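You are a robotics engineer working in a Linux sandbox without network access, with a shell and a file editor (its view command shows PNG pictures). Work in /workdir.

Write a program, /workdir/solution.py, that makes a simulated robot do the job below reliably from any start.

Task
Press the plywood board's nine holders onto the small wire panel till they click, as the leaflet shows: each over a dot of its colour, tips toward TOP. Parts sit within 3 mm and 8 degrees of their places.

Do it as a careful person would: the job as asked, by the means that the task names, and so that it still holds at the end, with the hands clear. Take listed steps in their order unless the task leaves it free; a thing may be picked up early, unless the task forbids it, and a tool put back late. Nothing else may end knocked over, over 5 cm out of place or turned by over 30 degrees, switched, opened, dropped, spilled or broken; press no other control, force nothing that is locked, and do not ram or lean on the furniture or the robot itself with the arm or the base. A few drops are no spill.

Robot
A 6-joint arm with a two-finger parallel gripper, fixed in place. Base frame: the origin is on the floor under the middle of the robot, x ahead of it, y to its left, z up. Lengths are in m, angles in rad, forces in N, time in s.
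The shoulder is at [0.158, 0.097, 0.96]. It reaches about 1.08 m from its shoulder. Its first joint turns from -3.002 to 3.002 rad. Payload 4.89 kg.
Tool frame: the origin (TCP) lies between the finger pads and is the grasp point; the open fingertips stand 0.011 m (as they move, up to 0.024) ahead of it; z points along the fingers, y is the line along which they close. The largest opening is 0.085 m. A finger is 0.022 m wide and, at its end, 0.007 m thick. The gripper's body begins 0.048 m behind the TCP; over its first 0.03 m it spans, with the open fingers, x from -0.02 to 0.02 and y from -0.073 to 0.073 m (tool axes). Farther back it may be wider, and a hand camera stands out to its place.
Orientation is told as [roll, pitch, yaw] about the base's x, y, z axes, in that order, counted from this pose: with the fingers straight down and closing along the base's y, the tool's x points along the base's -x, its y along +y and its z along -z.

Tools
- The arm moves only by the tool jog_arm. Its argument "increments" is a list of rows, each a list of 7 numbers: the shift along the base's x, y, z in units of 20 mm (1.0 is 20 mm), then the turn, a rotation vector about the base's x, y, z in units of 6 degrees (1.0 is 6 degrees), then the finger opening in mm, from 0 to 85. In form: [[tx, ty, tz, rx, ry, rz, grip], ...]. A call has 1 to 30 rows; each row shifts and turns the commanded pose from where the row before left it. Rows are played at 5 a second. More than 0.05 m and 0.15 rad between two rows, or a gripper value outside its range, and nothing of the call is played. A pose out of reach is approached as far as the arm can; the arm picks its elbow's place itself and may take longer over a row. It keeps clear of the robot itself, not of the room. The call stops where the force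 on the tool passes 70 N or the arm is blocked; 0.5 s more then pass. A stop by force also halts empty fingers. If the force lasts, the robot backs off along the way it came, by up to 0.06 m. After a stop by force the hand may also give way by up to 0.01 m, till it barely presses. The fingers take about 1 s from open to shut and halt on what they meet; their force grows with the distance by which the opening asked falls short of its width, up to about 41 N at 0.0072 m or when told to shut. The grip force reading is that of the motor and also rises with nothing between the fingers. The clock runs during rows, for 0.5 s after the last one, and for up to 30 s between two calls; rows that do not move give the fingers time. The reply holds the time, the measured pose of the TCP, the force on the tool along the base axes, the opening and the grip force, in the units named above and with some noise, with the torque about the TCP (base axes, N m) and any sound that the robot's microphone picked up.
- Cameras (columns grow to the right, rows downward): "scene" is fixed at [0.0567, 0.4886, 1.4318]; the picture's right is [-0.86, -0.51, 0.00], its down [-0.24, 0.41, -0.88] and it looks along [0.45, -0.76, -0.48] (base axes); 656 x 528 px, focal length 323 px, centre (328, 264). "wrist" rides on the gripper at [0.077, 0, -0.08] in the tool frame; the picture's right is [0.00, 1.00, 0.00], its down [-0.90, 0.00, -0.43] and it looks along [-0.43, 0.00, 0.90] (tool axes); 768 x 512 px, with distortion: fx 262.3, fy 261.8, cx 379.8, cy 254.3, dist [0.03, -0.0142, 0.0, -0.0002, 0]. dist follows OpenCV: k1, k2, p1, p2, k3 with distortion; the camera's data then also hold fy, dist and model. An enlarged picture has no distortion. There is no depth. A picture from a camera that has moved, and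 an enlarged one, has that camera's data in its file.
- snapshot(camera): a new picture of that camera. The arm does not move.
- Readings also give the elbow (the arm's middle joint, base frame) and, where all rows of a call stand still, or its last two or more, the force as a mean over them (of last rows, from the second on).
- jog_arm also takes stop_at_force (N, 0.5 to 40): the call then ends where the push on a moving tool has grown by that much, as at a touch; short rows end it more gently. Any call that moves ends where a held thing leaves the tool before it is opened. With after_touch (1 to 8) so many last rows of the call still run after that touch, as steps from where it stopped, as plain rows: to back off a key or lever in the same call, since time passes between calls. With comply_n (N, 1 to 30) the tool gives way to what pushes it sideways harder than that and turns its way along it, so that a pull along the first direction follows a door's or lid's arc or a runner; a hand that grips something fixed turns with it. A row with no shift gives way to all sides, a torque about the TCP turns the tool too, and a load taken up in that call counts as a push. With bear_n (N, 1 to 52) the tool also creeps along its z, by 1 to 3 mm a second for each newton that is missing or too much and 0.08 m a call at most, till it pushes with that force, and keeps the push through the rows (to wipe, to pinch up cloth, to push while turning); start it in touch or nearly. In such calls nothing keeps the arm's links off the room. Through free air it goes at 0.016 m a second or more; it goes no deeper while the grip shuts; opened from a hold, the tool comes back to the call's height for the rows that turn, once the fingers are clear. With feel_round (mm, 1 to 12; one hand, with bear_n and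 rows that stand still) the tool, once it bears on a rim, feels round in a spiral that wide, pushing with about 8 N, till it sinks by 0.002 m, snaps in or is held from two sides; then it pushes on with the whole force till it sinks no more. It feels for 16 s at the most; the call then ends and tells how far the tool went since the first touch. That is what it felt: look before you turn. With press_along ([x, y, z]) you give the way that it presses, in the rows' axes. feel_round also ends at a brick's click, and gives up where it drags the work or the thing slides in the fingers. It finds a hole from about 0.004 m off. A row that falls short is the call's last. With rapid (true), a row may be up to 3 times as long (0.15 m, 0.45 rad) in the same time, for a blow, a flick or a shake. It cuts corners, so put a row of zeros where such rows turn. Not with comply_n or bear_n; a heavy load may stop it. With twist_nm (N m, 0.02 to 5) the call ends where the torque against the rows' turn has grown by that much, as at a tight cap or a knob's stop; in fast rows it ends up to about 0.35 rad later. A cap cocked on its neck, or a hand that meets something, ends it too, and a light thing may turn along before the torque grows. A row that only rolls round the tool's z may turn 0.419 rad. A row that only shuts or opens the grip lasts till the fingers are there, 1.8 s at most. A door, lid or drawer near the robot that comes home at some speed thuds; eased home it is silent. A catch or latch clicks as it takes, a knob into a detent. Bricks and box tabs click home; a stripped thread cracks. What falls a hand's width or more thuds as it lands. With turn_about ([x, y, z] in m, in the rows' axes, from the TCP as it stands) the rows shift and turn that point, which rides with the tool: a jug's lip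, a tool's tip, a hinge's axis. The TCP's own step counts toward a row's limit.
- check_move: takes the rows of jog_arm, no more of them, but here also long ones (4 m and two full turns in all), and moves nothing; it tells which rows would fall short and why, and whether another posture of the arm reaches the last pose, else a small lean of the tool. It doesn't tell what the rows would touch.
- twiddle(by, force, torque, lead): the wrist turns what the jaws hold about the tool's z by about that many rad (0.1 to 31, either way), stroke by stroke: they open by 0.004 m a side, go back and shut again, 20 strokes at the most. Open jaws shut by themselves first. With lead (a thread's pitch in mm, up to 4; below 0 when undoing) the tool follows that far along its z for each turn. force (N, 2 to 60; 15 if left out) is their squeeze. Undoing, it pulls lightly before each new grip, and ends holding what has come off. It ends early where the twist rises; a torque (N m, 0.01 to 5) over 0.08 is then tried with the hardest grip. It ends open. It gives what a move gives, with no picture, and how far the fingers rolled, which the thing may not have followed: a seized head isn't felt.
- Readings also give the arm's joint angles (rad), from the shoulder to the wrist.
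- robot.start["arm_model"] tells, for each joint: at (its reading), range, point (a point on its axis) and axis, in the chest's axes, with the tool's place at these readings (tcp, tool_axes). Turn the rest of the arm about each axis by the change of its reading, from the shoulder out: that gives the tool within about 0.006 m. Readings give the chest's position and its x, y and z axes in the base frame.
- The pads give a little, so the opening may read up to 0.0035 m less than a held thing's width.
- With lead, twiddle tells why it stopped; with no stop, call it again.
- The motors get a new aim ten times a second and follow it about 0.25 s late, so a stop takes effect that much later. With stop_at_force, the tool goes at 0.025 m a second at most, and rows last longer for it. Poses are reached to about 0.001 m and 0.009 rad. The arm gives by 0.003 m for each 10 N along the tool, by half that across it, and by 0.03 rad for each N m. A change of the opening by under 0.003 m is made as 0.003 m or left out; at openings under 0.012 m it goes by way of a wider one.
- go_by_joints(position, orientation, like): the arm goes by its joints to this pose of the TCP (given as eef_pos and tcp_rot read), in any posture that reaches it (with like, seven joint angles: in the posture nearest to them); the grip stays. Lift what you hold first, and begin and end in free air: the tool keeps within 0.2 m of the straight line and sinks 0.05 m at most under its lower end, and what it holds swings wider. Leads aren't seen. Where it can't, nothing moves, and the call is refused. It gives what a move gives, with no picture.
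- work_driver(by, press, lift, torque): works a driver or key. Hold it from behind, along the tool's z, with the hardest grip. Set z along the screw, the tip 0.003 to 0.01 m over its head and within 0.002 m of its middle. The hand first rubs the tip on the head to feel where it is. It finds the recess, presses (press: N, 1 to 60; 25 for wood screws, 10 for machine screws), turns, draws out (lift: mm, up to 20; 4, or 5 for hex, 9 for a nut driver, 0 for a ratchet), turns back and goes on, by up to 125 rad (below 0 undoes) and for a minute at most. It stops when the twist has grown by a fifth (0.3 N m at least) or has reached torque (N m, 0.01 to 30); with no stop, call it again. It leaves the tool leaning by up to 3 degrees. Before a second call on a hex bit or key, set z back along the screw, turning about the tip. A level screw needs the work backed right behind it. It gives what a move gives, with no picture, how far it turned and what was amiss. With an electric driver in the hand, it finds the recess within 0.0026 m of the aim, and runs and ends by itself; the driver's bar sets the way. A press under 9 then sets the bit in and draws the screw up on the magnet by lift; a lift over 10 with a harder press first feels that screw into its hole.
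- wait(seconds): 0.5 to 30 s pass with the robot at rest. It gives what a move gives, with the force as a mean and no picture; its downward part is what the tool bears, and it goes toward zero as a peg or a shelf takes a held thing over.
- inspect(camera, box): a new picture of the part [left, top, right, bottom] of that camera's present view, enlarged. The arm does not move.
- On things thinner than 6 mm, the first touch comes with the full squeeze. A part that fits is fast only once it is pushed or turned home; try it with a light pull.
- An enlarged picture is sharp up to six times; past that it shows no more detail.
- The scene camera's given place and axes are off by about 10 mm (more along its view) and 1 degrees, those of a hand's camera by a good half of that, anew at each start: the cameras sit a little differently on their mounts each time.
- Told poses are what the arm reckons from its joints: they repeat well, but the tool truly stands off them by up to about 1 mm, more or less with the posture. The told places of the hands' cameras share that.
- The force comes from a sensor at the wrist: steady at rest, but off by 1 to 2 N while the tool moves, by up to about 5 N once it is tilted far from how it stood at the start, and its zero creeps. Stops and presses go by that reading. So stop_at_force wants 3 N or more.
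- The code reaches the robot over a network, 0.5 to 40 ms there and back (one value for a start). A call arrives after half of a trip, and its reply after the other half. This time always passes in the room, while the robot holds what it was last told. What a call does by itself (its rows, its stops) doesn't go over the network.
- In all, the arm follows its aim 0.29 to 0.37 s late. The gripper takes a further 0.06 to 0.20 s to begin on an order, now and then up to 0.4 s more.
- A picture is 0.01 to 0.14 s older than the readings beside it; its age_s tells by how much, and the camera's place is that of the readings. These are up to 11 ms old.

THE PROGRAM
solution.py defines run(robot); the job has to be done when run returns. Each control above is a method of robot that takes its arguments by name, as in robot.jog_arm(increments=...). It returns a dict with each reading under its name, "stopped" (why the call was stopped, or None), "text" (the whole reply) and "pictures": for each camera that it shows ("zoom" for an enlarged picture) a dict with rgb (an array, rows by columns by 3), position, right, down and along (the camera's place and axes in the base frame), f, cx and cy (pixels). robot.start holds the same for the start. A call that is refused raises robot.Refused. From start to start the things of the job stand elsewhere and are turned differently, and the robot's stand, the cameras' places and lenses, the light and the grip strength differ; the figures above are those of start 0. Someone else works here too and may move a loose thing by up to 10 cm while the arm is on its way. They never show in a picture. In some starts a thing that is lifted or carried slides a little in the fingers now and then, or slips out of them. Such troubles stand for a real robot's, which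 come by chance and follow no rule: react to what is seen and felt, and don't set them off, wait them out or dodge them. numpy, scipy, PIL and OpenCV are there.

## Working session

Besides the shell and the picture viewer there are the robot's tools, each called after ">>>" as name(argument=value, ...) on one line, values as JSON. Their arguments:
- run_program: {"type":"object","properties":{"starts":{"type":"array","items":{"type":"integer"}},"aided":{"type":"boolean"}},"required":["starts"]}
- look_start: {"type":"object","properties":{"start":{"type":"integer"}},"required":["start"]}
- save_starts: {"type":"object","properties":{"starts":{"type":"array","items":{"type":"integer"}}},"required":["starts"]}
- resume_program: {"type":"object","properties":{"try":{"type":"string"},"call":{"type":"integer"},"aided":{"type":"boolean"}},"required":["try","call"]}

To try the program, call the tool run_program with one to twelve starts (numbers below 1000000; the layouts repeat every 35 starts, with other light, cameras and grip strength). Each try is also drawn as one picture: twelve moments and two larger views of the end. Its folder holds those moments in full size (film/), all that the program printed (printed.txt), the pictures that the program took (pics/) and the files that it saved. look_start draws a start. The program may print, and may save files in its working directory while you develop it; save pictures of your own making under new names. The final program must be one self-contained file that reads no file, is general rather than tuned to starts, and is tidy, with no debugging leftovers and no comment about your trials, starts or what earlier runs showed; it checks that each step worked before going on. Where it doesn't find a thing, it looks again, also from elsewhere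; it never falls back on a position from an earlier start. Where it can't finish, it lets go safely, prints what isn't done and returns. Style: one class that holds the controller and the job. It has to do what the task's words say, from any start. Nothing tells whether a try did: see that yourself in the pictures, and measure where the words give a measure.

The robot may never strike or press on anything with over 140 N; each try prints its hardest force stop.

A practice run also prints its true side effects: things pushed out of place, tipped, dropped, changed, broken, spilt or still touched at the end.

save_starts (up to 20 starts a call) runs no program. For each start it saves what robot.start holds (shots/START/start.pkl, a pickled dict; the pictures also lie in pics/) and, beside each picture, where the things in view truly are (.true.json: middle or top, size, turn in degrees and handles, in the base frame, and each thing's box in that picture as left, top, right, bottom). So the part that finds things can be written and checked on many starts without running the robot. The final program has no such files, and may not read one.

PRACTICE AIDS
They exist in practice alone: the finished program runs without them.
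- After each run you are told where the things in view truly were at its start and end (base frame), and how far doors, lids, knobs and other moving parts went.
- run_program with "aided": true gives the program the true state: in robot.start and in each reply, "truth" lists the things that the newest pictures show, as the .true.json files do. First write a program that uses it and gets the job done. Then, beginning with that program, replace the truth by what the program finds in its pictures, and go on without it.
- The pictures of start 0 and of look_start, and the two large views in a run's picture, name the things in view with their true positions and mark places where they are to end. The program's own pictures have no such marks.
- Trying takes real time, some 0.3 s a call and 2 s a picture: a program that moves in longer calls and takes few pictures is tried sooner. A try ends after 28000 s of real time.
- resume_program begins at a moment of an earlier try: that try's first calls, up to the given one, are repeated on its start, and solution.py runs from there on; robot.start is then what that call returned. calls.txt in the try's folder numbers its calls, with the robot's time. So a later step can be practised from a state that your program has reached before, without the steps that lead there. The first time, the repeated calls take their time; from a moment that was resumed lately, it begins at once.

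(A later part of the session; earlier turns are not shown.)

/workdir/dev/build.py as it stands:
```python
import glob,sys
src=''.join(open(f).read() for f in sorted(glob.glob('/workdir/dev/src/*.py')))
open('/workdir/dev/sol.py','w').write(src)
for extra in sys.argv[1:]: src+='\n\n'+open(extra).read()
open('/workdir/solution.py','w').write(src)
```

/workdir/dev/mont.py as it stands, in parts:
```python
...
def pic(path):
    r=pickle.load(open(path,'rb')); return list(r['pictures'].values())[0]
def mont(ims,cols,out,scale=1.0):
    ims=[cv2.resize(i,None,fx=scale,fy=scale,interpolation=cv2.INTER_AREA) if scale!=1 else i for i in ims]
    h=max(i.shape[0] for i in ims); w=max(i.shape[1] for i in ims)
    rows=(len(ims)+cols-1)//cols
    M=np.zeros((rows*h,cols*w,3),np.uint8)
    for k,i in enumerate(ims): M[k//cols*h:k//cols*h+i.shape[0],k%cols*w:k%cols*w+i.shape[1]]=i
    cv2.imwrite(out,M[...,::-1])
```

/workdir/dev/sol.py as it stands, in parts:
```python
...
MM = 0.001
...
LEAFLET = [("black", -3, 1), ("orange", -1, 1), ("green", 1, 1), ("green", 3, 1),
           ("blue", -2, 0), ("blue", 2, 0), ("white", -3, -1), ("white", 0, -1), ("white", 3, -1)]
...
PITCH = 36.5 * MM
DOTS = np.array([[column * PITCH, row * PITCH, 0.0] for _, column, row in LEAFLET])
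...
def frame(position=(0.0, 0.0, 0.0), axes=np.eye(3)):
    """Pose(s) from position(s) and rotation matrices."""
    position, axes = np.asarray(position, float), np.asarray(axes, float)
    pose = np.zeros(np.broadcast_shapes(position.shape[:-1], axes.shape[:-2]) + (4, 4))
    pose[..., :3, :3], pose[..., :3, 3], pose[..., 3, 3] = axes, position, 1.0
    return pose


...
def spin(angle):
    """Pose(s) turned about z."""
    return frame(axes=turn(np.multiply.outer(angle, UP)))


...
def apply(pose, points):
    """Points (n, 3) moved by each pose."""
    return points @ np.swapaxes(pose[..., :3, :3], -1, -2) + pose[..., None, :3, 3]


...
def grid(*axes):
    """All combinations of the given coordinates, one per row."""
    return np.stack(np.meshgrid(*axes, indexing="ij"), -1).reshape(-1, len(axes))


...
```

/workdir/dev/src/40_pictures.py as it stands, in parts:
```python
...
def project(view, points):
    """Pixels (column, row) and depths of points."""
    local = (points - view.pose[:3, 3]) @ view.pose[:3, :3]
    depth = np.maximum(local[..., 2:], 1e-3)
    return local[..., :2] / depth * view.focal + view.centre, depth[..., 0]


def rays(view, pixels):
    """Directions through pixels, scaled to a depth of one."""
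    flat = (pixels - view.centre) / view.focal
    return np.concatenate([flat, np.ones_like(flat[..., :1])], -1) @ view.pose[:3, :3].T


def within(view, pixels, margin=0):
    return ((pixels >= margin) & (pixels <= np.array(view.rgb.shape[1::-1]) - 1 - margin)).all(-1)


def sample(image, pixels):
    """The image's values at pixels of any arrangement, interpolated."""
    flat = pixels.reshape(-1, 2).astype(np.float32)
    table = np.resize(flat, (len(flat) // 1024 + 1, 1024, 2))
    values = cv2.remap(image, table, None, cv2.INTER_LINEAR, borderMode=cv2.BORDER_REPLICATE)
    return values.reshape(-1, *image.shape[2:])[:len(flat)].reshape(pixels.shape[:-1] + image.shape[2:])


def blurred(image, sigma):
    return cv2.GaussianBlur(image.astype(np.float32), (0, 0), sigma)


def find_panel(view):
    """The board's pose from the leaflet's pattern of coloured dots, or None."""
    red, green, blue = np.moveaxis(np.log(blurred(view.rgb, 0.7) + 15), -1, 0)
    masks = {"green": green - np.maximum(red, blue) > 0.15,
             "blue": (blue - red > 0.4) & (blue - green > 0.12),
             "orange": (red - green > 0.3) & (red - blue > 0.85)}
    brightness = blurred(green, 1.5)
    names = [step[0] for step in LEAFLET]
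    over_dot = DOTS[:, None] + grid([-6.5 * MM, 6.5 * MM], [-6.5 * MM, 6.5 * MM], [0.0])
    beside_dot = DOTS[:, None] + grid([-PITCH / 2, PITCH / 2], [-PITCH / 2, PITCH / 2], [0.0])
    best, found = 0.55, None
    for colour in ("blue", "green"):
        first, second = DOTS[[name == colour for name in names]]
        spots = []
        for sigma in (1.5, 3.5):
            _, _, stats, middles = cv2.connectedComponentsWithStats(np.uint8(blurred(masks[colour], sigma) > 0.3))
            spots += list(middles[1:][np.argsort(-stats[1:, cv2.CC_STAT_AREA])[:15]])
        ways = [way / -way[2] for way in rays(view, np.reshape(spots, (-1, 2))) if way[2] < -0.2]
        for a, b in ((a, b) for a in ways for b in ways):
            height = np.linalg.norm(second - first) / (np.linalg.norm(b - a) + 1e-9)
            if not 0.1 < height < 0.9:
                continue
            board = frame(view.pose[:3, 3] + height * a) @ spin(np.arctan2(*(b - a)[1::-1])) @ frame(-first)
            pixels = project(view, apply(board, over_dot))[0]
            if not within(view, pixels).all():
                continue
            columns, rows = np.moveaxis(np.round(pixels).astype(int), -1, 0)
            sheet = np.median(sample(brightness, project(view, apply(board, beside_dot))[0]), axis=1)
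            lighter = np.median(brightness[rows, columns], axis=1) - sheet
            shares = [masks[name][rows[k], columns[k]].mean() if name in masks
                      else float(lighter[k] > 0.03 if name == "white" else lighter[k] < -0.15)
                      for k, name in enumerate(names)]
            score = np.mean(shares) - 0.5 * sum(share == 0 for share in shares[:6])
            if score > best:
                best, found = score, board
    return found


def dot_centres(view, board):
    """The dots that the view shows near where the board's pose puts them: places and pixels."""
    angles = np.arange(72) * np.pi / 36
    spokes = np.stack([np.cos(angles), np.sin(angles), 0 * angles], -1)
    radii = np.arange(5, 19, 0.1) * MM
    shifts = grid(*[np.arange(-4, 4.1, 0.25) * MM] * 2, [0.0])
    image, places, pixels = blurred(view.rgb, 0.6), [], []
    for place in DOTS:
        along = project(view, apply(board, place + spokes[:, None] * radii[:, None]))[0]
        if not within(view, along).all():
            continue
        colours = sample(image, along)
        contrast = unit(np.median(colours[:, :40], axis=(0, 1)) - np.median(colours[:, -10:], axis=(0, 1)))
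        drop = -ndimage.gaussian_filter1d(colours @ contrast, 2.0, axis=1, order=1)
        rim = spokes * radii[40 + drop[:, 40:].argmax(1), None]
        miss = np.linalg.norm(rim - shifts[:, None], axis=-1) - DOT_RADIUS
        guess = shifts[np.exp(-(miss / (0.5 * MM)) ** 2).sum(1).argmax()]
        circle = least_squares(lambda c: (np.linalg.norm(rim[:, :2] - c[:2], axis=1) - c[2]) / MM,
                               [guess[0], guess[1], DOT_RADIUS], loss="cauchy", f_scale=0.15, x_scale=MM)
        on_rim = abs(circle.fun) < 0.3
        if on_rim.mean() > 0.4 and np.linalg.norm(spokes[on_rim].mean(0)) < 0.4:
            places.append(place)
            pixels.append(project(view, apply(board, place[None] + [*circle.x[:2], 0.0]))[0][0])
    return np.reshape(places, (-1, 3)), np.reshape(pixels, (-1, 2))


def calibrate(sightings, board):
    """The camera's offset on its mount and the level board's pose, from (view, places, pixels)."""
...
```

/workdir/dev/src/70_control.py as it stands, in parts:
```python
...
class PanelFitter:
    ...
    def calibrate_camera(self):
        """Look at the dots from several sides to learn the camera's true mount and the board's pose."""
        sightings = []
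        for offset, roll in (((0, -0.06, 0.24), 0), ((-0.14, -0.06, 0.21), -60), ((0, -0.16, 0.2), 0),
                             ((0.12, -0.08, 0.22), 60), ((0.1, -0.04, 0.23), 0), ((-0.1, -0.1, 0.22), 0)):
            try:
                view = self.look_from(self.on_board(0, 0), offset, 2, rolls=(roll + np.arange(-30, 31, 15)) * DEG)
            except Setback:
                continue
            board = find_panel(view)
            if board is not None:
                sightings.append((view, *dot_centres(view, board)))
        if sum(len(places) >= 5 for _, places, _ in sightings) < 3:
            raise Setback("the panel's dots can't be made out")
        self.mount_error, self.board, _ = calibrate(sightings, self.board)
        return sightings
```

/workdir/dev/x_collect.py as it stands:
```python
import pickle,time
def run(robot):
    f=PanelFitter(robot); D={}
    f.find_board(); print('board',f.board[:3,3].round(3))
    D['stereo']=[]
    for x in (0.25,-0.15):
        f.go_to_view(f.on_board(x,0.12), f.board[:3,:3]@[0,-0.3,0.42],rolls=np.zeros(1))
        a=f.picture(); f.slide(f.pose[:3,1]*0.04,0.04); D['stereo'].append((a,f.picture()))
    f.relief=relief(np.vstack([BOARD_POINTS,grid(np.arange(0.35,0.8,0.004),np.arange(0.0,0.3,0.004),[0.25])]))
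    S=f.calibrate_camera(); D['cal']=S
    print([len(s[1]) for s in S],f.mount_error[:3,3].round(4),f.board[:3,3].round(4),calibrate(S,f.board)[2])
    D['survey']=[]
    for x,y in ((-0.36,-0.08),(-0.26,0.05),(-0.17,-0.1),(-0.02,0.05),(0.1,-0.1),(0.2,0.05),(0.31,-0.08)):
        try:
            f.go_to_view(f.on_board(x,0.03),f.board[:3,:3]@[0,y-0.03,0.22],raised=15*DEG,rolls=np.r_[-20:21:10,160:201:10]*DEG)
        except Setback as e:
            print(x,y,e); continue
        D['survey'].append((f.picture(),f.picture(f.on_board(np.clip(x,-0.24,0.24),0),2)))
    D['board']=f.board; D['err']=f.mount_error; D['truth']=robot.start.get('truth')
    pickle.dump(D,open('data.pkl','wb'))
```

```bash
cd /workdir && cat dev/geo0.py dev/t_find.py dev/mont.py dev/base.py; ls runs runs/005_start0 shots/0 shots/0/*
```

```text
from cal0 import *
from scipy.spatial import ConvexHull
def box(x0,x1,y0,y1,z0,z1): return np.array([(x,y,z) for x in (x0,x1) for y in (y0,y1) for z in (z0,z1)],float)
G0=dict(w=9,slot=1.7,ch=1.3,chz=2,leg=10,pl=14.6,
 sx=4,sy0=-6.5,sy1=-1.5,ty=6.5,tt=3.5,hs=33,hl=57,
 ro=9.7,ri=6.7,rz=23.5,ry=7,
 cx=12,ci=9.5,cz=22,ct=25,cy=9,
 fx=14,fi=8.5,fy0=-7,fy1=3,fz=17.6,fp0=-6.5,fp1=-1.5,fh=45,ft=3.5,fty=6.5)
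def pieces(kind,g):
    w,s,c=g['w'],g['slot'],g['ch']; P=[]
    for a in (-1,1):
        for b in (-1,1):
            P.append(np.vstack([box(s,w,s,w,g['chz'],g['leg']),box(s+c,w-c,s+c,w-c,0,0)[::2]])*[a,b,1])
    P.append(box(-w,w,-w,w,g['leg'],g['pl']))
    if kind in('short','long'):
        h=g['hs'] if kind=='short' else g['hl']
        P+=[box(-g['sx'],g['sx'],g['sy0'],g['sy1'],g['pl'],h),box(-g['sx'],g['sx'],g['sy1'],g['ty'],h-g['tt'],h)]
    if kind=='cal':
        P+=[box(g['ci'],g['cx'],-g['cy'],g['cy'],g['pl'],g['cz'])*[a,1,1] for a in (-1,1)]+[box(-g['cx'],g['cx'],-g['cy'],g['cy'],g['cz'],g['ct'])]
    if kind=='fork':
        P.append(box(-g['fx'],g['fx'],g['fy0'],g['fy1'],g['pl'],g['fz']))
        for a in (-1,1): P+=[box(g['fi'],g['fx'],g['fp0'],g['fp1'],g['fz'],g['fh'])*[a,1,1],box(g['fi'],g['fx'],g['fp1'],g['fty'],g['fh']-g['ft'],g['fh'])*[a,1,1]]
    if kind=='pen':
        for k in range(24):
            P.append(np.array([(r*np.cos(t),y,g['rz']+r*np.sin(t)) for r in (g['ri'],g['ro']) for y in (-g['ry'],g['ry']) for t in (k*np.pi/12,(k+1)*np.pi/12)]))
    return [p*1e-3 for p in P]
def planes(v):
    E=ConvexHull(v).equations; _,i=np.unique(np.round(E*[1,1,1,100],4)+0.0,axis=0,return_index=True); return E[i]
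def topo(kind,g):
    P=pieces(kind,g); V=np.vstack(P); S=[]; off=0; PL=[]
    for n,v in enumerate(P):
        E=planes(v); PL.append(np.vstack([E]+[E[:1]]*(10-len(E)))); on=abs(v@E[:,:3].T+E[:,3])<1e-7
        for i in range(len(v)):
            for j in range(i):
                if (on[i]&on[j]).sum()>=2:
                    L=np.linalg.norm(v[i]-v[j]); m=max(1,int(L/0.001))
                    sharp=not(kind=='pen' and n>=5 and (i^j)!=1)
                    S+=[(off+i,off+j,(k+.5)/m,sharp) for k in range(m)]
        off+=len(v)
    S=np.array(S); return S,np.array(PL)
def pts(kind,g,S):
    V=np.vstack(pieces(kind,g)); a,b=V[S[:,0].astype(int)],V[S[:,1].astype(int)]
    d=b-a; return a+d*S[:,2:3],d/np.linalg.norm(d,axis=1,keepdims=True)
def hits(PL,o,d,tmin,shrink):
    num=-(np.einsum('kpc,nc->nkp',PL[...,:3],o)+PL[...,3]+shrink); den=np.einsum('kpc,nc->nkp',PL[...,:3],d)
    den=np.where(abs(den)<1e-9,1e-9,den); t=num/den
    return (np.maximum(np.where(den<0,t,-9).max(2),tmin)<np.where(den>0,t,9).min(2)).any(1)
def visible(PL,X,T,sharp,eye):
    d=eye-X; d/=np.linalg.norm(d,axis=1,keepdims=True)
    n=np.cross(T,d); l=np.linalg.norm(n,axis=1); n/=l[:,None]+1e-9
    vis=~hits(PL,X,d,0,3e-5)&(l>0.25)
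    a=hits(PL,X+n*1e-4,d,-9,0); b=hits(PL,X-n*1e-4,d,-9,0)
    sil=vis&(a!=b)
    return vis&(sil|sharp),sil
def edge_meas(p,delta,Xw,Tw,r):
    uv=proj(p,delta,Xw); t=proj(p,delta,Xw+Tw*1e-4)-uv; t/=np.linalg.norm(t,axis=1,keepdims=True); n=t[:,::-1]*[1,-1]
    s=np.arange(-r,r+.01,0.5)
    if 'f32' not in p: p['f32']=cv2.GaussianBlur(np.sqrt(p['rgb'].astype(np.float32)+8),(0,0),1.0)
    prof=sum(samp(p['f32'],uv[:,None]+n[:,None]*s[None,:,None]+t[:,None]*k) for k in (-2,0,2))/3
    g=np.linalg.norm(np.gradient(prof,axis=1),axis=2)*2
    w=g*np.exp(-0.5*(s/(r*0.7))**2); i=w[:,1:-1].argmax(1)+1; k=np.arange(len(i))
    ok=(g[k,i]>0.18)&(g[k,i]>=g[k,i-1]*.98)&(g[k,i]>=g[k,i+1]*.98)&(uv>r+3).all(1)&(uv<[765-r,509-r]).all(1)
    return uv+n*s[i][:,None],n,ok,uv
def fit(items,g,free,delta,radii):
    """items: dict(kind,pics,pose(6),off(nviews,2))"""
    for r in radii:
        M=[]
        for it in items:
            S,PL=topo(it['kind'],g); X,T=pts(it['kind'],g,S); R=Rot.from_rotvec(it['pose'][3:]).as_matrix(); m=[]
            for p in it['pics']:
                v,sil=visible(PL,X,T,S[:,3]>0,(camof(p,delta)[0]-it['pose'][:3])@R)
                q,n,ok,uv=edge_meas(p,delta,X[v]@R.T+it['pose'][:3],T[v]@R.T,r)
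                m.append((np.flatnonzero(v)[ok],q[ok],n[ok],uv))
            M.append((S,m))
        def unpack(x):
            gg=dict(g); gg.update(zip(free,x[:len(free)])); return gg,x[len(free):].reshape(len(items),-1)
        def res(x):
            gg,Z=unpack(x); out=[(x[:len(free)]-[G0[k] for k in free])*0.3]
            for it,(S,m),z in zip(items,M,Z):
                X,_=pts(it['kind'],gg,S); X=X@Rot.from_rotvec(z[3:6]).as_matrix().T+z[:3]
                for k,(p,(i,q,n,_)) in enumerate(zip(it['pics'],m)):
                    out.append(((proj(p,delta,X[i])+z[6+2*k:8+2*k]-q)*n).sum(1))
                out.append(z[6:]*0.2)
            return np.concatenate(out)
        x=np.concatenate([[g[k] for k in free]]+[np.r_[it['pose'],np.zeros(8)] for it in items])
        f=least_squares(res,x,loss='cauchy',f_scale=max(0.8,r/5),x_scale='jac',max_nfev=12)
        g,Z=unpack(f.x)
        for it,z in zip(items,Z):
            it['pose']=z[:6]
            for k,p in enumerate(it['pics']): p['cx']+=z[6+2*k]; p['cy']+=z[7+2*k]
    return g,M
def draw(items,g,delta,out):
    ims=[]
    for it in items:
        S,PL=topo(it['kind'],g); X,T=pts(it['kind'],g,S); R=Rot.from_rotvec(it['pose'][3:]).as_matrix()
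        for p in it['pics']:
            v,sil=visible(PL,X,T,S[:,3]>0,(camof(p,delta)[0]-it['pose'][:3])@R)
            im=(255*(p['rgb']/255)**0.6).astype(np.uint8)
            for u,s in zip(proj(p,delta,X[v]@R.T+it['pose'][:3]),sil[v]): cv2.circle(im,tuple((u*16).astype(int)),24,(255,0,0) if s else (255,0,255),-1,shift=4)
            ims.append(im[:,100:700])
    mont(ims,4,out,0.7)
def pose0(c,zdir,ydir,h):
    z=np.array(zdir,float); z/=np.linalg.norm(z); y=np.array(ydir,float); y-=z*(y@z); y/=np.linalg.norm(y)
    R=np.array([np.cross(y,z),y,z]).T; return np.r_[np.array(c)-z*h/2e3,Rot.from_matrix(R).as_rotvec()]
if __name__=='__main__':
    delta=np.load('dev/cal0.npy')[:6]
    def hd(a,z=0): return [np.cos(np.radians(a)),np.sin(np.radians(a)),z]
    I={'pen':pose0([0.76,-0.215,0.878],hd(-11),[0,0,1],33),'short':pose0([0.867,-0.214,0.869],hd(85),hd(-5),33),'fork':pose0([0.638,-0.12,0.872],hd(-80),[-0.35,-0.06,1],45),'cal':pose0([0.725,0.212,0.878],hd(166),[0,0,1],25),'long':pose0([0.82,0.208,0.877],hd(-120,-0.1),hd(150),57)}
    items=[dict(kind=k,pose=v,pics=[pic(f'runs/004_start0/{k}_{az}_{el}.pkl') for az,el in [(0,90),(0,50),(90,50),(-90,50)]]) for k,v in I.items()]
    g=dict(G0)
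    for it in items:
        fit([it],g,[],delta,[30,25,20,15,12])
    free=[k for k in G0 if k!='w']
    g,M=fit(items,g,free,delta,[20,16,12,10,8,6,4,4])
    print({k:round(float(v),2) for k,v in g.items()})
    for it in items: print(it['kind'],it['pose'][:3].round(4),Rot.from_rotvec(it['pose'][3:]).as_matrix()[2].round(3))
    pickle.dump((g,items),open('dev/geo0.pkl','wb'))
    draw(items,g,delta,'v/a.png')
import sys; sys.path.insert(0,'dev')
from sol import *
from mont import *
import time
for i in range(10):
    out=[]
    for n in ('find','over0','cal0','cal1','cal3'):
        p=pic(f'runs/005_start{i}/{n}.pkl'); v=Record(rgb=p['rgb'],pose=PanelFitter.camera_pose(p),focal=p['f'],centre=np.array([p['cx'],p['cy']])-.5)
        t=time.time(); b=find_panel(v); out.append(None if b is None else (b[:3,3].round(3).tolist(),len(dot_centres(v,b)[0])))
    print(i,out,round(time.time()-t,2))
import cv2,numpy as np,pickle
def pic(path):
    r=pickle.load(open(path,'rb')); return list(r['pictures'].values())[0]
def mont(ims,cols,out,scale=1.0):
    ims=[cv2.resize(i,None,fx=scale,fy=scale,interpolation=cv2.INTER_AREA) if scale!=1 else i for i in ims]
    h=max(i.shape[0] for i in ims); w=max(i.shape[1] for i in ims)
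    rows=(len(ims)+cols-1)//cols
    M=np.zeros((rows*h,cols*w,3),np.uint8)
    for k,i in enumerate(ims): M[k//cols*h:k//cols*h+i.shape[0],k%cols*w:k%cols*w+i.shape[1]]=i
    cv2.imwrite(out,M[...,::-1])
import numpy as np, pickle, json
from scipy.spatial.transform import Rotation as Rot
R0=np.diag([-1.,1.,-1.])
def pose_of(r):
    return np.array(r['eef_pos'],float), Rot.from_euler('xyz',r['tcp_rot']).as_matrix()@R0
def ori(roll=0,pitch=0,yaw=0):
    return Rot.from_euler('xyz',np.radians([roll,pitch,yaw])).as_matrix()@R0
class Arm:
    def __init__(s,robot):
        s.robot=robot; s.last=robot.start; s.p,s.R=pose_of(robot.start); s.g=85; s.n=0
    def move(s,p=None,R=None,g=None,step=0.04,astep=0.12,hold=0,**kw):
        p=s.p if p is None else np.array(p,float); R=s.R if R is None else R
        if g is not None: s.g=g
        rv=Rot.from_matrix(R@s.R.T).as_rotvec(); d=p-s.p
        n=max(1,int(np.ceil(max(np.linalg.norm(d)/step,np.linalg.norm(rv)/astep))))
        rows=[list(d/n/0.02)+list(np.degrees(rv)/n/6)+[s.g]]*n+[[0]*6+[s.g]]*hold
        for i in range(0,len(rows),30):
            r=s.robot.jog_arm(increments=[[float(x) for x in q] for q in rows[i:i+30]],**kw)
            if r['stopped']: break
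        s.last=r
        if r['stopped']:
            print('stopped',r['stopped']); s.p,s.R=pose_of(r)
        else: s.p,s.R=p,R
        return r
    def keep(s,name,r):
        pickle.dump(r,open(name+'.pkl','wb'))
        return r
CAMP=np.array([0.077,0,-0.08]); CAMA=np.array([-0.43,0,0.9026]); CAMA/=np.linalg.norm(CAMA)
CAMR=np.array([[0,1,0],np.cross(CAMA,[0,1,0]),CAMA]).T
def look_pose(target,dist,az,el):
    """camera looks at target; az: heading of view (deg); el: degrees below the horizon"""
    az,el=np.radians([az,el])
    h=np.array([np.cos(az),np.sin(az),0])
    al=h*np.cos(el)-np.array([0,0,np.sin(el)])
    rt=np.cross([0,0,1],h)
    C=np.array([rt,np.cross(al,rt),al]).T
    R=C@CAMR.T
    return np.array(target)-al*dist-R@CAMP,R
def proj(pic,P):
    q=np.atleast_2d(P)-pic['position']
    z=q@pic['along']; x=q@pic['right']/z; y=q@pic['down']/z
    if 'dist' in pic:
        k1,k2,p1,p2,k3=pic['dist']; r2=x*x+y*y; s=1+k1*r2+k2*r2*r2+k3*r2**3
        x,y=x*s+2*p1*x*y+p2*(r2+2*x*x),y*s+p1*(r2+2*y*y)+2*p2*x*y
    return np.stack([pic['cx']+pic['f']*x,pic['cy']+pic.get('fy',pic['f'])*y],-1)
def wristcam(r):
    p,R=pose_of(r); C=R@CAMR
    return dict(position=p+R@CAMP,right=C[:,0],down=C[:,1],along=C[:,2],f=262.3,fy=261.8,cx=379.8,cy=254.3,dist=[0.03,-0.0142,0,-0.0002,0])
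def zoom_at(robot,r,P,w=128):
    u,v=proj(wristcam(r),P)[0]; h=w*2/3
    u=np.clip(u,w/2,768-w/2); v=np.clip(v,h/2,512-h/2)
    return robot.inspect(camera='wrist',box=[int(u-w/2),int(v-h/2),int(u+w/2),int(v+h/2)])
shots/0/start.pkl

runs:
002_start1
003_start0
004_start0
005_start0
005_start1
005_start2
005_start3
005_start4
005_start5
005_start6
005_start7
005_start8
005_start9
006_start4

runs/005_start0:
cal0.pkl
cal0_r.pkl
cal1.pkl
cal1_r.pkl
cal2.pkl
cal2_r.pkl
cal3.pkl
cal3_r.pkl
calls.txt
film
film.png
find.pkl
over0.pkl
over1.pkl
over2.pkl
pics
printed.txt
solution.py

shots/0:
pics
start.pkl

shots/0/pics:
000_scene.json
000_scene.png
000_scene.true.json
000_wrist.json
000_wrist.png
000_wrist.true.json
```

View /workdir/start0/pics/000_scene.png

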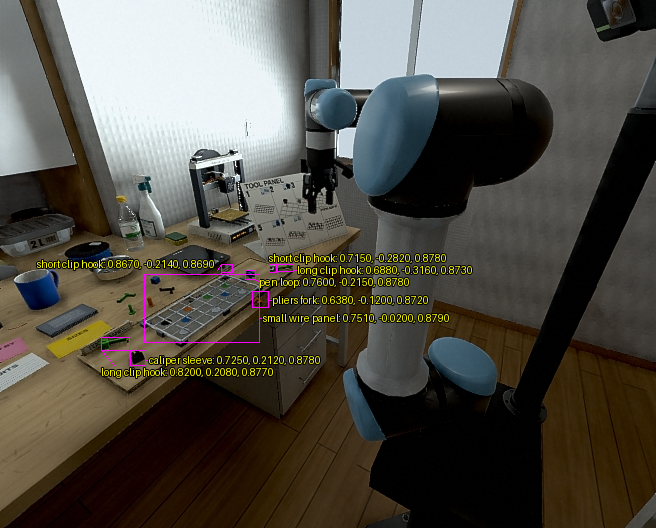

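View /workdir/start0/pics/000_wrist.png

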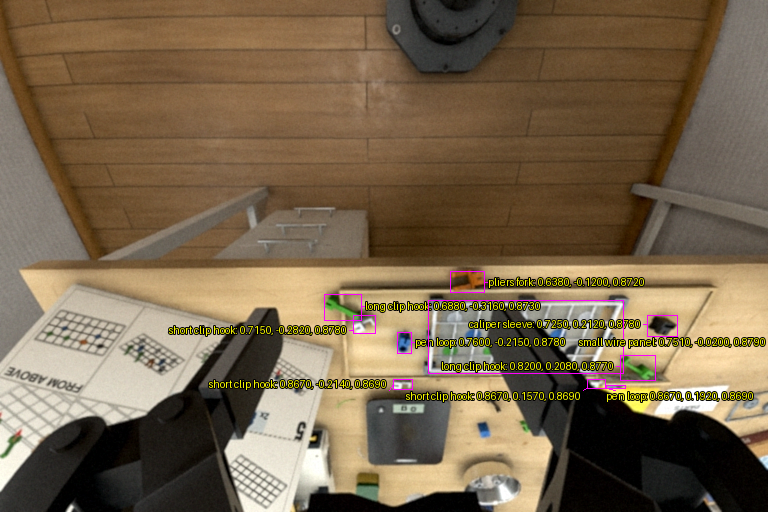

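```bash
cd /workdir && python3 dev/build.py && python3 - <<'E'
import sys; sys.path.insert(0,'dev')
from mont import *
ims=[pic(f'runs/005_start{i}/{n}.pkl')['rgb'] for i,n in ((0,'cal1'),(1,'cal0'),(2,'cal1'),(4,'cal0'),(5,'cal1'),(3,'find'),(6,'find'),(8,'find'),(0,'find'))]
mont(ims,3,'v/a.png',0.7)
E
```

```text
(no output)
```

View /workdir/v/a.png

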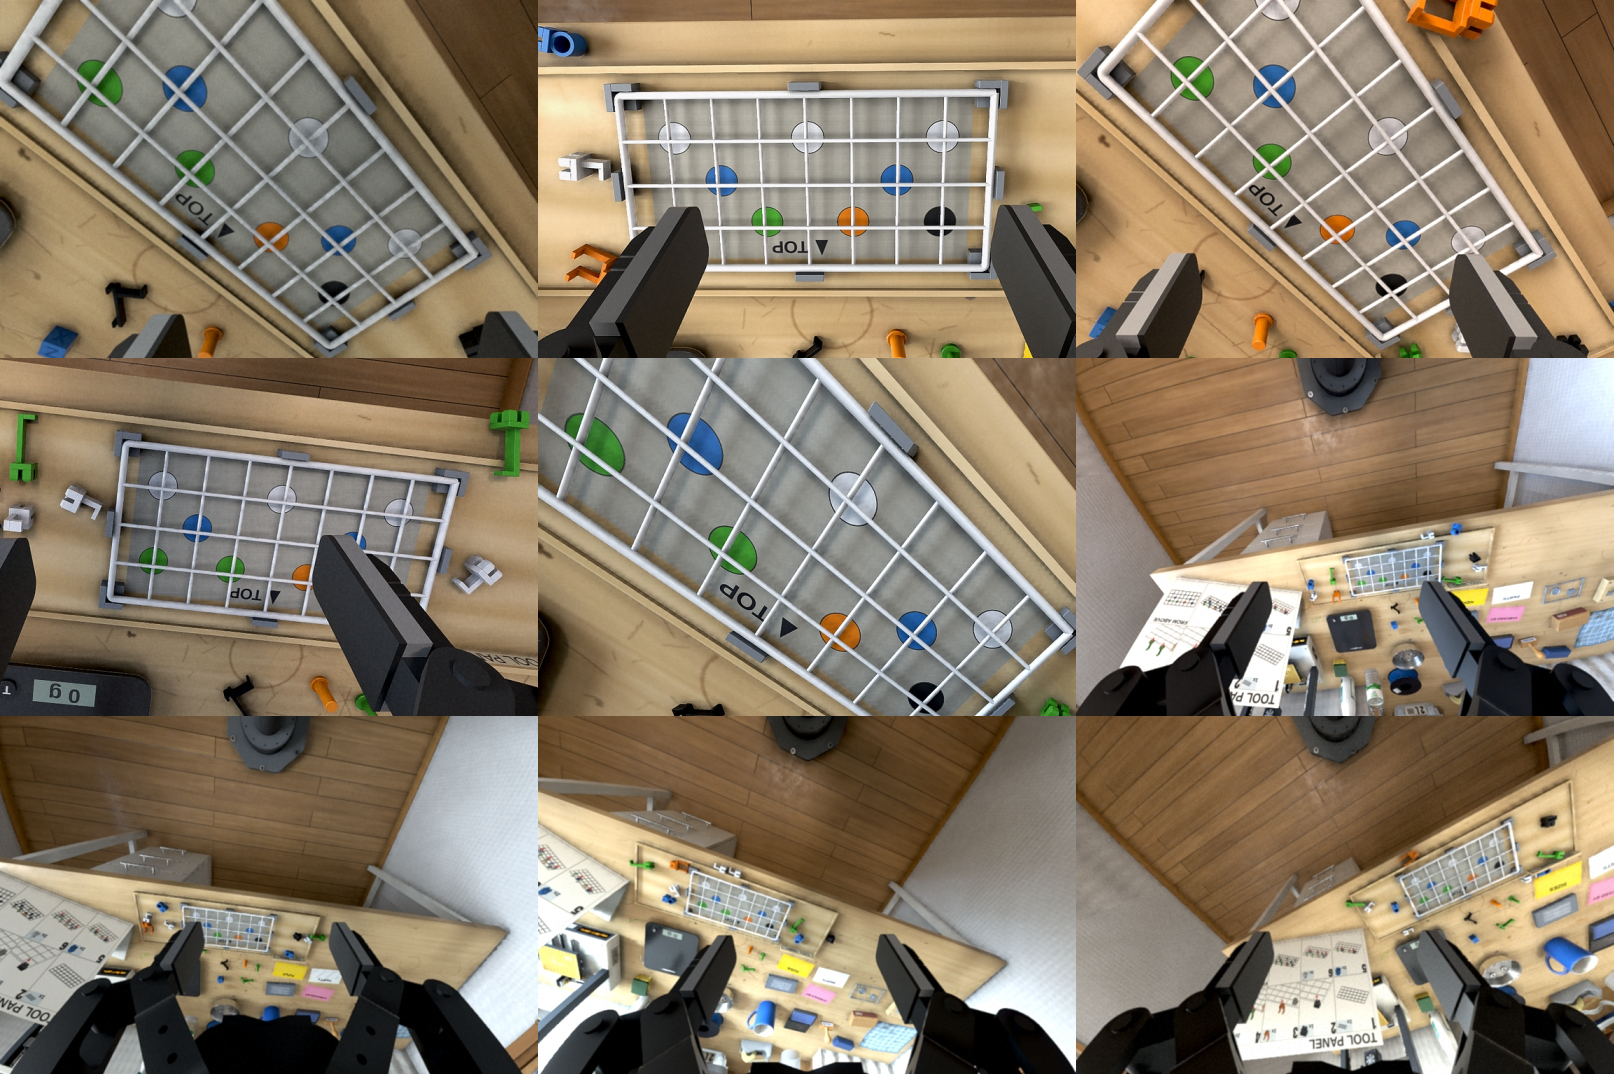

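```bash
cd /workdir && python3 - <<'E'
p='dev/src/40_pictures.py'; s=open(p).read()
a=s.index('def find_panel'); b=s.index('def dot_centres')
s=s[:a]+'''def find_panel(view):
    """The board's pose from the leaflet's pattern of coloured dots, or None."""
    red, green, blue = np.moveaxis(np.log(blurred(view.rgb, 0.7) + 15), -1, 0)
    masks = {"green": green - np.maximum(red, blue) > 0.13,
             "blue": (blue - red > 0.35) & (blue - green > 0.1),
             "orange": (red - green > 0.27) & (red - blue > 0.75)}
    brightness = blurred(green, 1.0)
    names = [step[0] for step in LEAFLET]
    over_dot = DOTS[:, None] + grid(*[np.array([-8, -4, 4, 8]) * MM] * 2, [0.0])
    beside_dot = DOTS[:, None] + grid([-PITCH / 2, PITCH / 2], [-PITCH / 2, PITCH / 2], [0.0])
    best, found = 4.5, None
    for colour in ("blue", "green"):
        first, second = DOTS[[name == colour for name in names]]
        spots = []
        for sigma in (1.5, 3.5):
            _, _, stats, middles = cv2.connectedComponentsWithStats(np.uint8(blurred(masks[colour], sigma) > 0.25))
            spots += list(middles[1:][np.argsort(-stats[1:, cv2.CC_STAT_AREA])[:15]])
        ways = [way / -way[2] for way in rays(view, np.reshape(spots, (-1, 2))) if way[2] < -0.2]
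        for a, b in ((a, b) for a in ways for b in ways):
            height = np.linalg.norm(second - first) / (np.linalg.norm(b - a) + 1e-9)
            if not 0.1 < height < 0.75:
                continue
            board = frame(view.pose[:3, 3] + height * a) @ spin(np.arctan2(*(b - a)[1::-1])) @ frame(-first)
            pixels = project(view, apply(board, over_dot))[0]
            sheet = np.median(sample(brightness, project(view, apply(board, beside_dot))[0]), axis=1)
            lighter = np.median(sample(brightness, pixels), axis=1) - sheet
            score = 0.0
            for k in np.flatnonzero(within(view, pixels).all(1)):
                columns, rows = np.round(pixels[k]).astype(int).T
                if names[k] in masks:
                    score += min(1.0, 2.5 * masks[names[k]][rows, columns].mean())
                else:
                    score += 0.5 * (lighter[k] > 0.02 if names[k] == "white" else lighter[k] < -0.1)
            if score > best:
                best, found = score, board
    return found


'''+s[b:]
open(p,'w').write(s)
p='dev/src/70_control.py'; s=open(p).read()
s=s.replace('''        self.mount_error, self.board, _ = calibrate(sightings, self.board)
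        return sightings''','''        self.mount_error, self.board, _ = calibrate(sightings, self.board)
        for view, _, _ in sightings:
            view.pose = view.told @ self.mount_error
        sightings = [(view, *dot_centres(view, self.board)) for view, _, _ in sightings]
        self.mount_error, self.board, _ = calibrate(sightings, self.board)
        return sightings''')
open(p,'w').write(s)
E
python3 dev/build.py dev/x_collect.py && python3 dev/t_find.py
```

```text
0 [([0.745, -0.018, 0.882], 2), ([0.751, -0.017, 0.87], 7), ([0.751, -0.018, 0.877], 9), ([0.751, -0.016, 0.864], 7), ([0.752, -0.023, 0.865], 5)] 0.1
1 [([0.791, -0.014, 0.889], 3), ([0.801, -0.017, 0.876], 9), ([0.803, -0.018, 0.876], 8), ([0.808, -0.015, 0.855], 2), ([0.814, -0.022, 0.857], 3)] 0.1
2 [([0.703, -0.019, 0.86], 2), ([0.699, -0.018, 0.855], 9), ([0.698, -0.019, 0.859], 9), ([0.698, -0.025, 0.868], 7), ([0.709, -0.02, 0.843], 2)] 0.11
3 [([0.798, 0.031, 0.883], 1), ([0.803, 0.031, 0.88], 8), ([0.803, 0.031, 0.88], 9), ([0.8, 0.03, 0.873], 7), ([0.813, 0.031, 0.859], 3)] 0.21
4 [([0.796, 0.137, 0.877], 3), ([0.801, 0.136, 0.874], 8), ([0.793, 0.134, 0.887], 5), ([0.794, 0.132, 0.874], 8), ([0.793, 0.129, 0.878], 4)] 0.11
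5 [([0.371, -0.614, 0.881], 3), ([0.379, -0.62, 0.873], 9), ([0.378, -0.618, 0.869], 6), ([0.381, -0.617, 0.868], 7), ([0.379, -0.609, 0.881], 5)] 0.15
6 [([0.792, -0.019, 0.857], 0), ([0.795, -0.018, 0.858], 7), ([0.795, -0.019, 0.859], 8), ([0.808, -0.016, 0.835], 1), ([0.817, -0.023, 0.836], 3)] 0.16
7 [([0.799, 0.08, 0.874], 1), ([0.802, 0.08, 0.875], 9), ([0.803, 0.081, 0.877], 8), ([0.8, 0.081, 0.872], 8), ([0.815, 0.086, 0.856], 3)] 0.11
8 [([0.797, 0.087, 0.878], 1), ([0.803, 0.084, 0.871], 7), ([0.803, 0.084, 0.864], 6), ([0.799, 0.083, 0.869], 8), ([0.815, 0.088, 0.852], 3)] 0.14
9 [([0.85, 0.026, 0.884], 0), ([0.856, 0.031, 0.871], 7), ([0.866, 0.03, 0.845], 1), ([0.847, 0.026, 0.878], 2), ([0.876, 0.03, 0.852], 4)] 0.15
```

>>> run_program(starts=[0,5], aided=true)

```text
start 0: the program ran to its end; ended at 41 s after 44 calls; force stops 0; side effects: none; picture: runs/007_start0/film.png
truly, at the start (base frame, m): caliper sleeve middle [0.725, 0.212, 0.878], turned -104.0 degrees; pliers fork middle [0.638, -0.12, 0.872], turned 10.0 degrees; long clip hook middle [0.82, 0.208, 0.877], turned -120.0 degrees; long clip hook middle [0.688, -0.316, 0.873], turned -25.0 degrees; pen loop middle [0.76, -0.215, 0.878], turned 79.0 degrees; pen loop middle [0.867, 0.192, 0.869], turned 169.0 degrees; short clip hook middle [0.867, 0.157, 0.869], turned 91.0 degrees; short clip hook middle [0.867, -0.214, 0.869], turned 85.0 degrees; short clip hook middle [0.715, -0.282, 0.878], turned 116.0 degrees; small wire panel middle [0.751, -0.02, 0.879], turned -90.0 degrees
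truly, at the end (base frame, m): caliper sleeve middle [0.725, 0.212, 0.878], turned -104.0 degrees; pliers fork middle [0.638, -0.12, 0.872], turned 10.0 degrees; long clip hook middle [0.82, 0.208, 0.877], turned -120.0 degrees; long clip hook middle [0.688, -0.316, 0.873], turned -25.0 degrees; pen loop middle [0.76, -0.215, 0.878], turned 79.0 degrees; short clip hook middle [0.867, -0.214, 0.869], turned 85.0 degrees; short clip hook middle [0.715, -0.282, 0.878], turned 116.0 degrees; tool panel leaflet middle [0.805, -0.57, 0.993], turned -110.0 degrees; filament scrap middle [0.933, -0.328, 0.861], turned -60.0 degrees; bench scale tare button middle [0.929, -0.255, 0.879], slid to -0.0 (shut 0.0, open 0.002); small wire panel middle [0.751, -0.02, 0.879], turned -90.0 degrees; tool panel project board middle [0.755, -0.02, 0.876], turned -90.0 degrees; bench scale middle [1.015, -0.2, 0.869], turned -90.0 degrees; printed hook middle [0.931, -0.016, 0.864], turned -140.0 degrees
truly, parts that move: bench scale tare button slides from 0 (shut) to 2 (open) mm: -0 at the start, -0 to -0 on the way, -0 at the end
board [ 0.745 -0.019  0.877]
[9, 9, 9, 9, 9, 9] [-0.0022  0.0026  0.0083] [ 0.751  -0.0198  0.8694] 0.143319557850063

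start 5: the program ran to its end; ended at 46 s after 48 calls; force stops 0; side effects: none; picture: runs/007_start5/film.png
truly, at the start (base frame, m): caliper sleeve middle [0.574, -0.589, 0.869], turned 121.0 degrees; pliers fork middle [0.253, -0.754, 0.877], turned 133.0 degrees; long clip hook middle [0.509, -0.477, 0.877], turned -29.0 degrees; long clip hook middle [0.176, -0.658, 0.868], turned -130.0 degrees; pen loop middle [0.237, -0.875, 0.879], turned 50.0 degrees; pen loop middle [0.588, -0.465, 0.878], turned -166.0 degrees; short clip hook middle [0.651, -0.5, 0.869], turned 53.0 degrees; short clip hook middle [0.204, -0.77, 0.878], turned 123.0 degrees; short clip hook middle [0.153, -0.79, 0.878], turned -94.0 degrees
truly, at the end (base frame, m): caliper sleeve middle [0.574, -0.589, 0.869], turned 121.0 degrees; pliers fork middle [0.253, -0.754, 0.877], turned 133.0 degrees; long clip hook middle [0.509, -0.477, 0.877], turned -29.0 degrees; long clip hook middle [0.176, -0.658, 0.868], turned -130.0 degrees; pen loop middle [0.237, -0.875, 0.879], turned 50.0 degrees; pen loop middle [0.588, -0.465, 0.878], turned -166.0 degrees; short clip hook middle [0.651, -0.5, 0.869], turned 53.0 degrees; short clip hook middle [0.204, -0.77, 0.878], turned 123.0 degrees; short clip hook middle [0.153, -0.79, 0.878], turned -94.0 degrees; tool panel leaflet middle [0.024, -1.043, 0.993], turned -155.0 degrees; filament scrap middle [0.287, -0.963, 0.861], turned -105.0 degrees; bench scale tare button middle [0.335, -0.908, 0.879], slid to -0.0 (shut 0.0, open 0.002); small wire panel middle [0.376, -0.616, 0.879], turned -135.0 degrees; tool panel project board middle [0.378, -0.619, 0.876], turned -135.0 degrees; bench scale middle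 [0.435, -0.93, 0.869], turned -135.0 degrees; printed hook middle [0.506, -0.74, 0.864], turned 175.0 degrees
truly, parts that move: bench scale tare button slides from 0 (shut) to 2 (open) mm: -0 at the start, -0 to -0 on the way, -0 at the end
board [ 0.374 -0.618  0.87 ]
[9, 9, 9, 9, 9, 9] [-0.0018 -0.0045  0.0033] [ 0.376 -0.616  0.869] 0.2487977271057389
```

```bash
cd /workdir && cat > dev/load.py <<'E'
import sys; sys.path.insert(0,'/workdir/dev')
from sol import *
from mont import *
import glob,time
def load(i):
    return pickle.load(open(sorted(glob.glob(f'/workdir/runs/*_start{i}/data.pkl'))[-1],'rb'))
E
python3 - <<'E'
exec(open('/workdir/dev/load.py').read())
D=load(0)
ims=[a.rgb for a,b in D['survey']]+[D['stereo'][0][0].rgb,D['stereo'][1][0].rgb]
mont(ims,3,'v/a.png',0.7)
ims=[b.rgb for a,b in D['survey']]
mont(ims,3,'v/b.png',0.7)
print(D['survey'][0][0].focal,D['survey'][0][0].centre,D['survey'][0][1].focal)
E
cat runs/007_start0/calls.txt | head -20; du -sh runs/007_start0
```

```text
236.7 [373.5 252.6] 513.5
1 1.5 s jog_arm
2 3.2 s jog_arm
3 3.2 s inspect
4 5.0 s jog_arm
5 5.0 s inspect
6 6.0 s jog_arm
7 6.0 s inspect
8 8.5 s jog_arm
9 8.5 s inspect
10 9.4 s jog_arm
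11 9.4 s inspect
12 11.9 s jog_arm
13 11.9 s inspect
14 14.4 s jog_arm
15 14.4 s inspect
16 16.6 s jog_arm
17 16.6 s inspect
18 19.3 s jog_arm
19 19.3 s inspect
20 20.6 s jog_arm
48M	runs/007_start0
```

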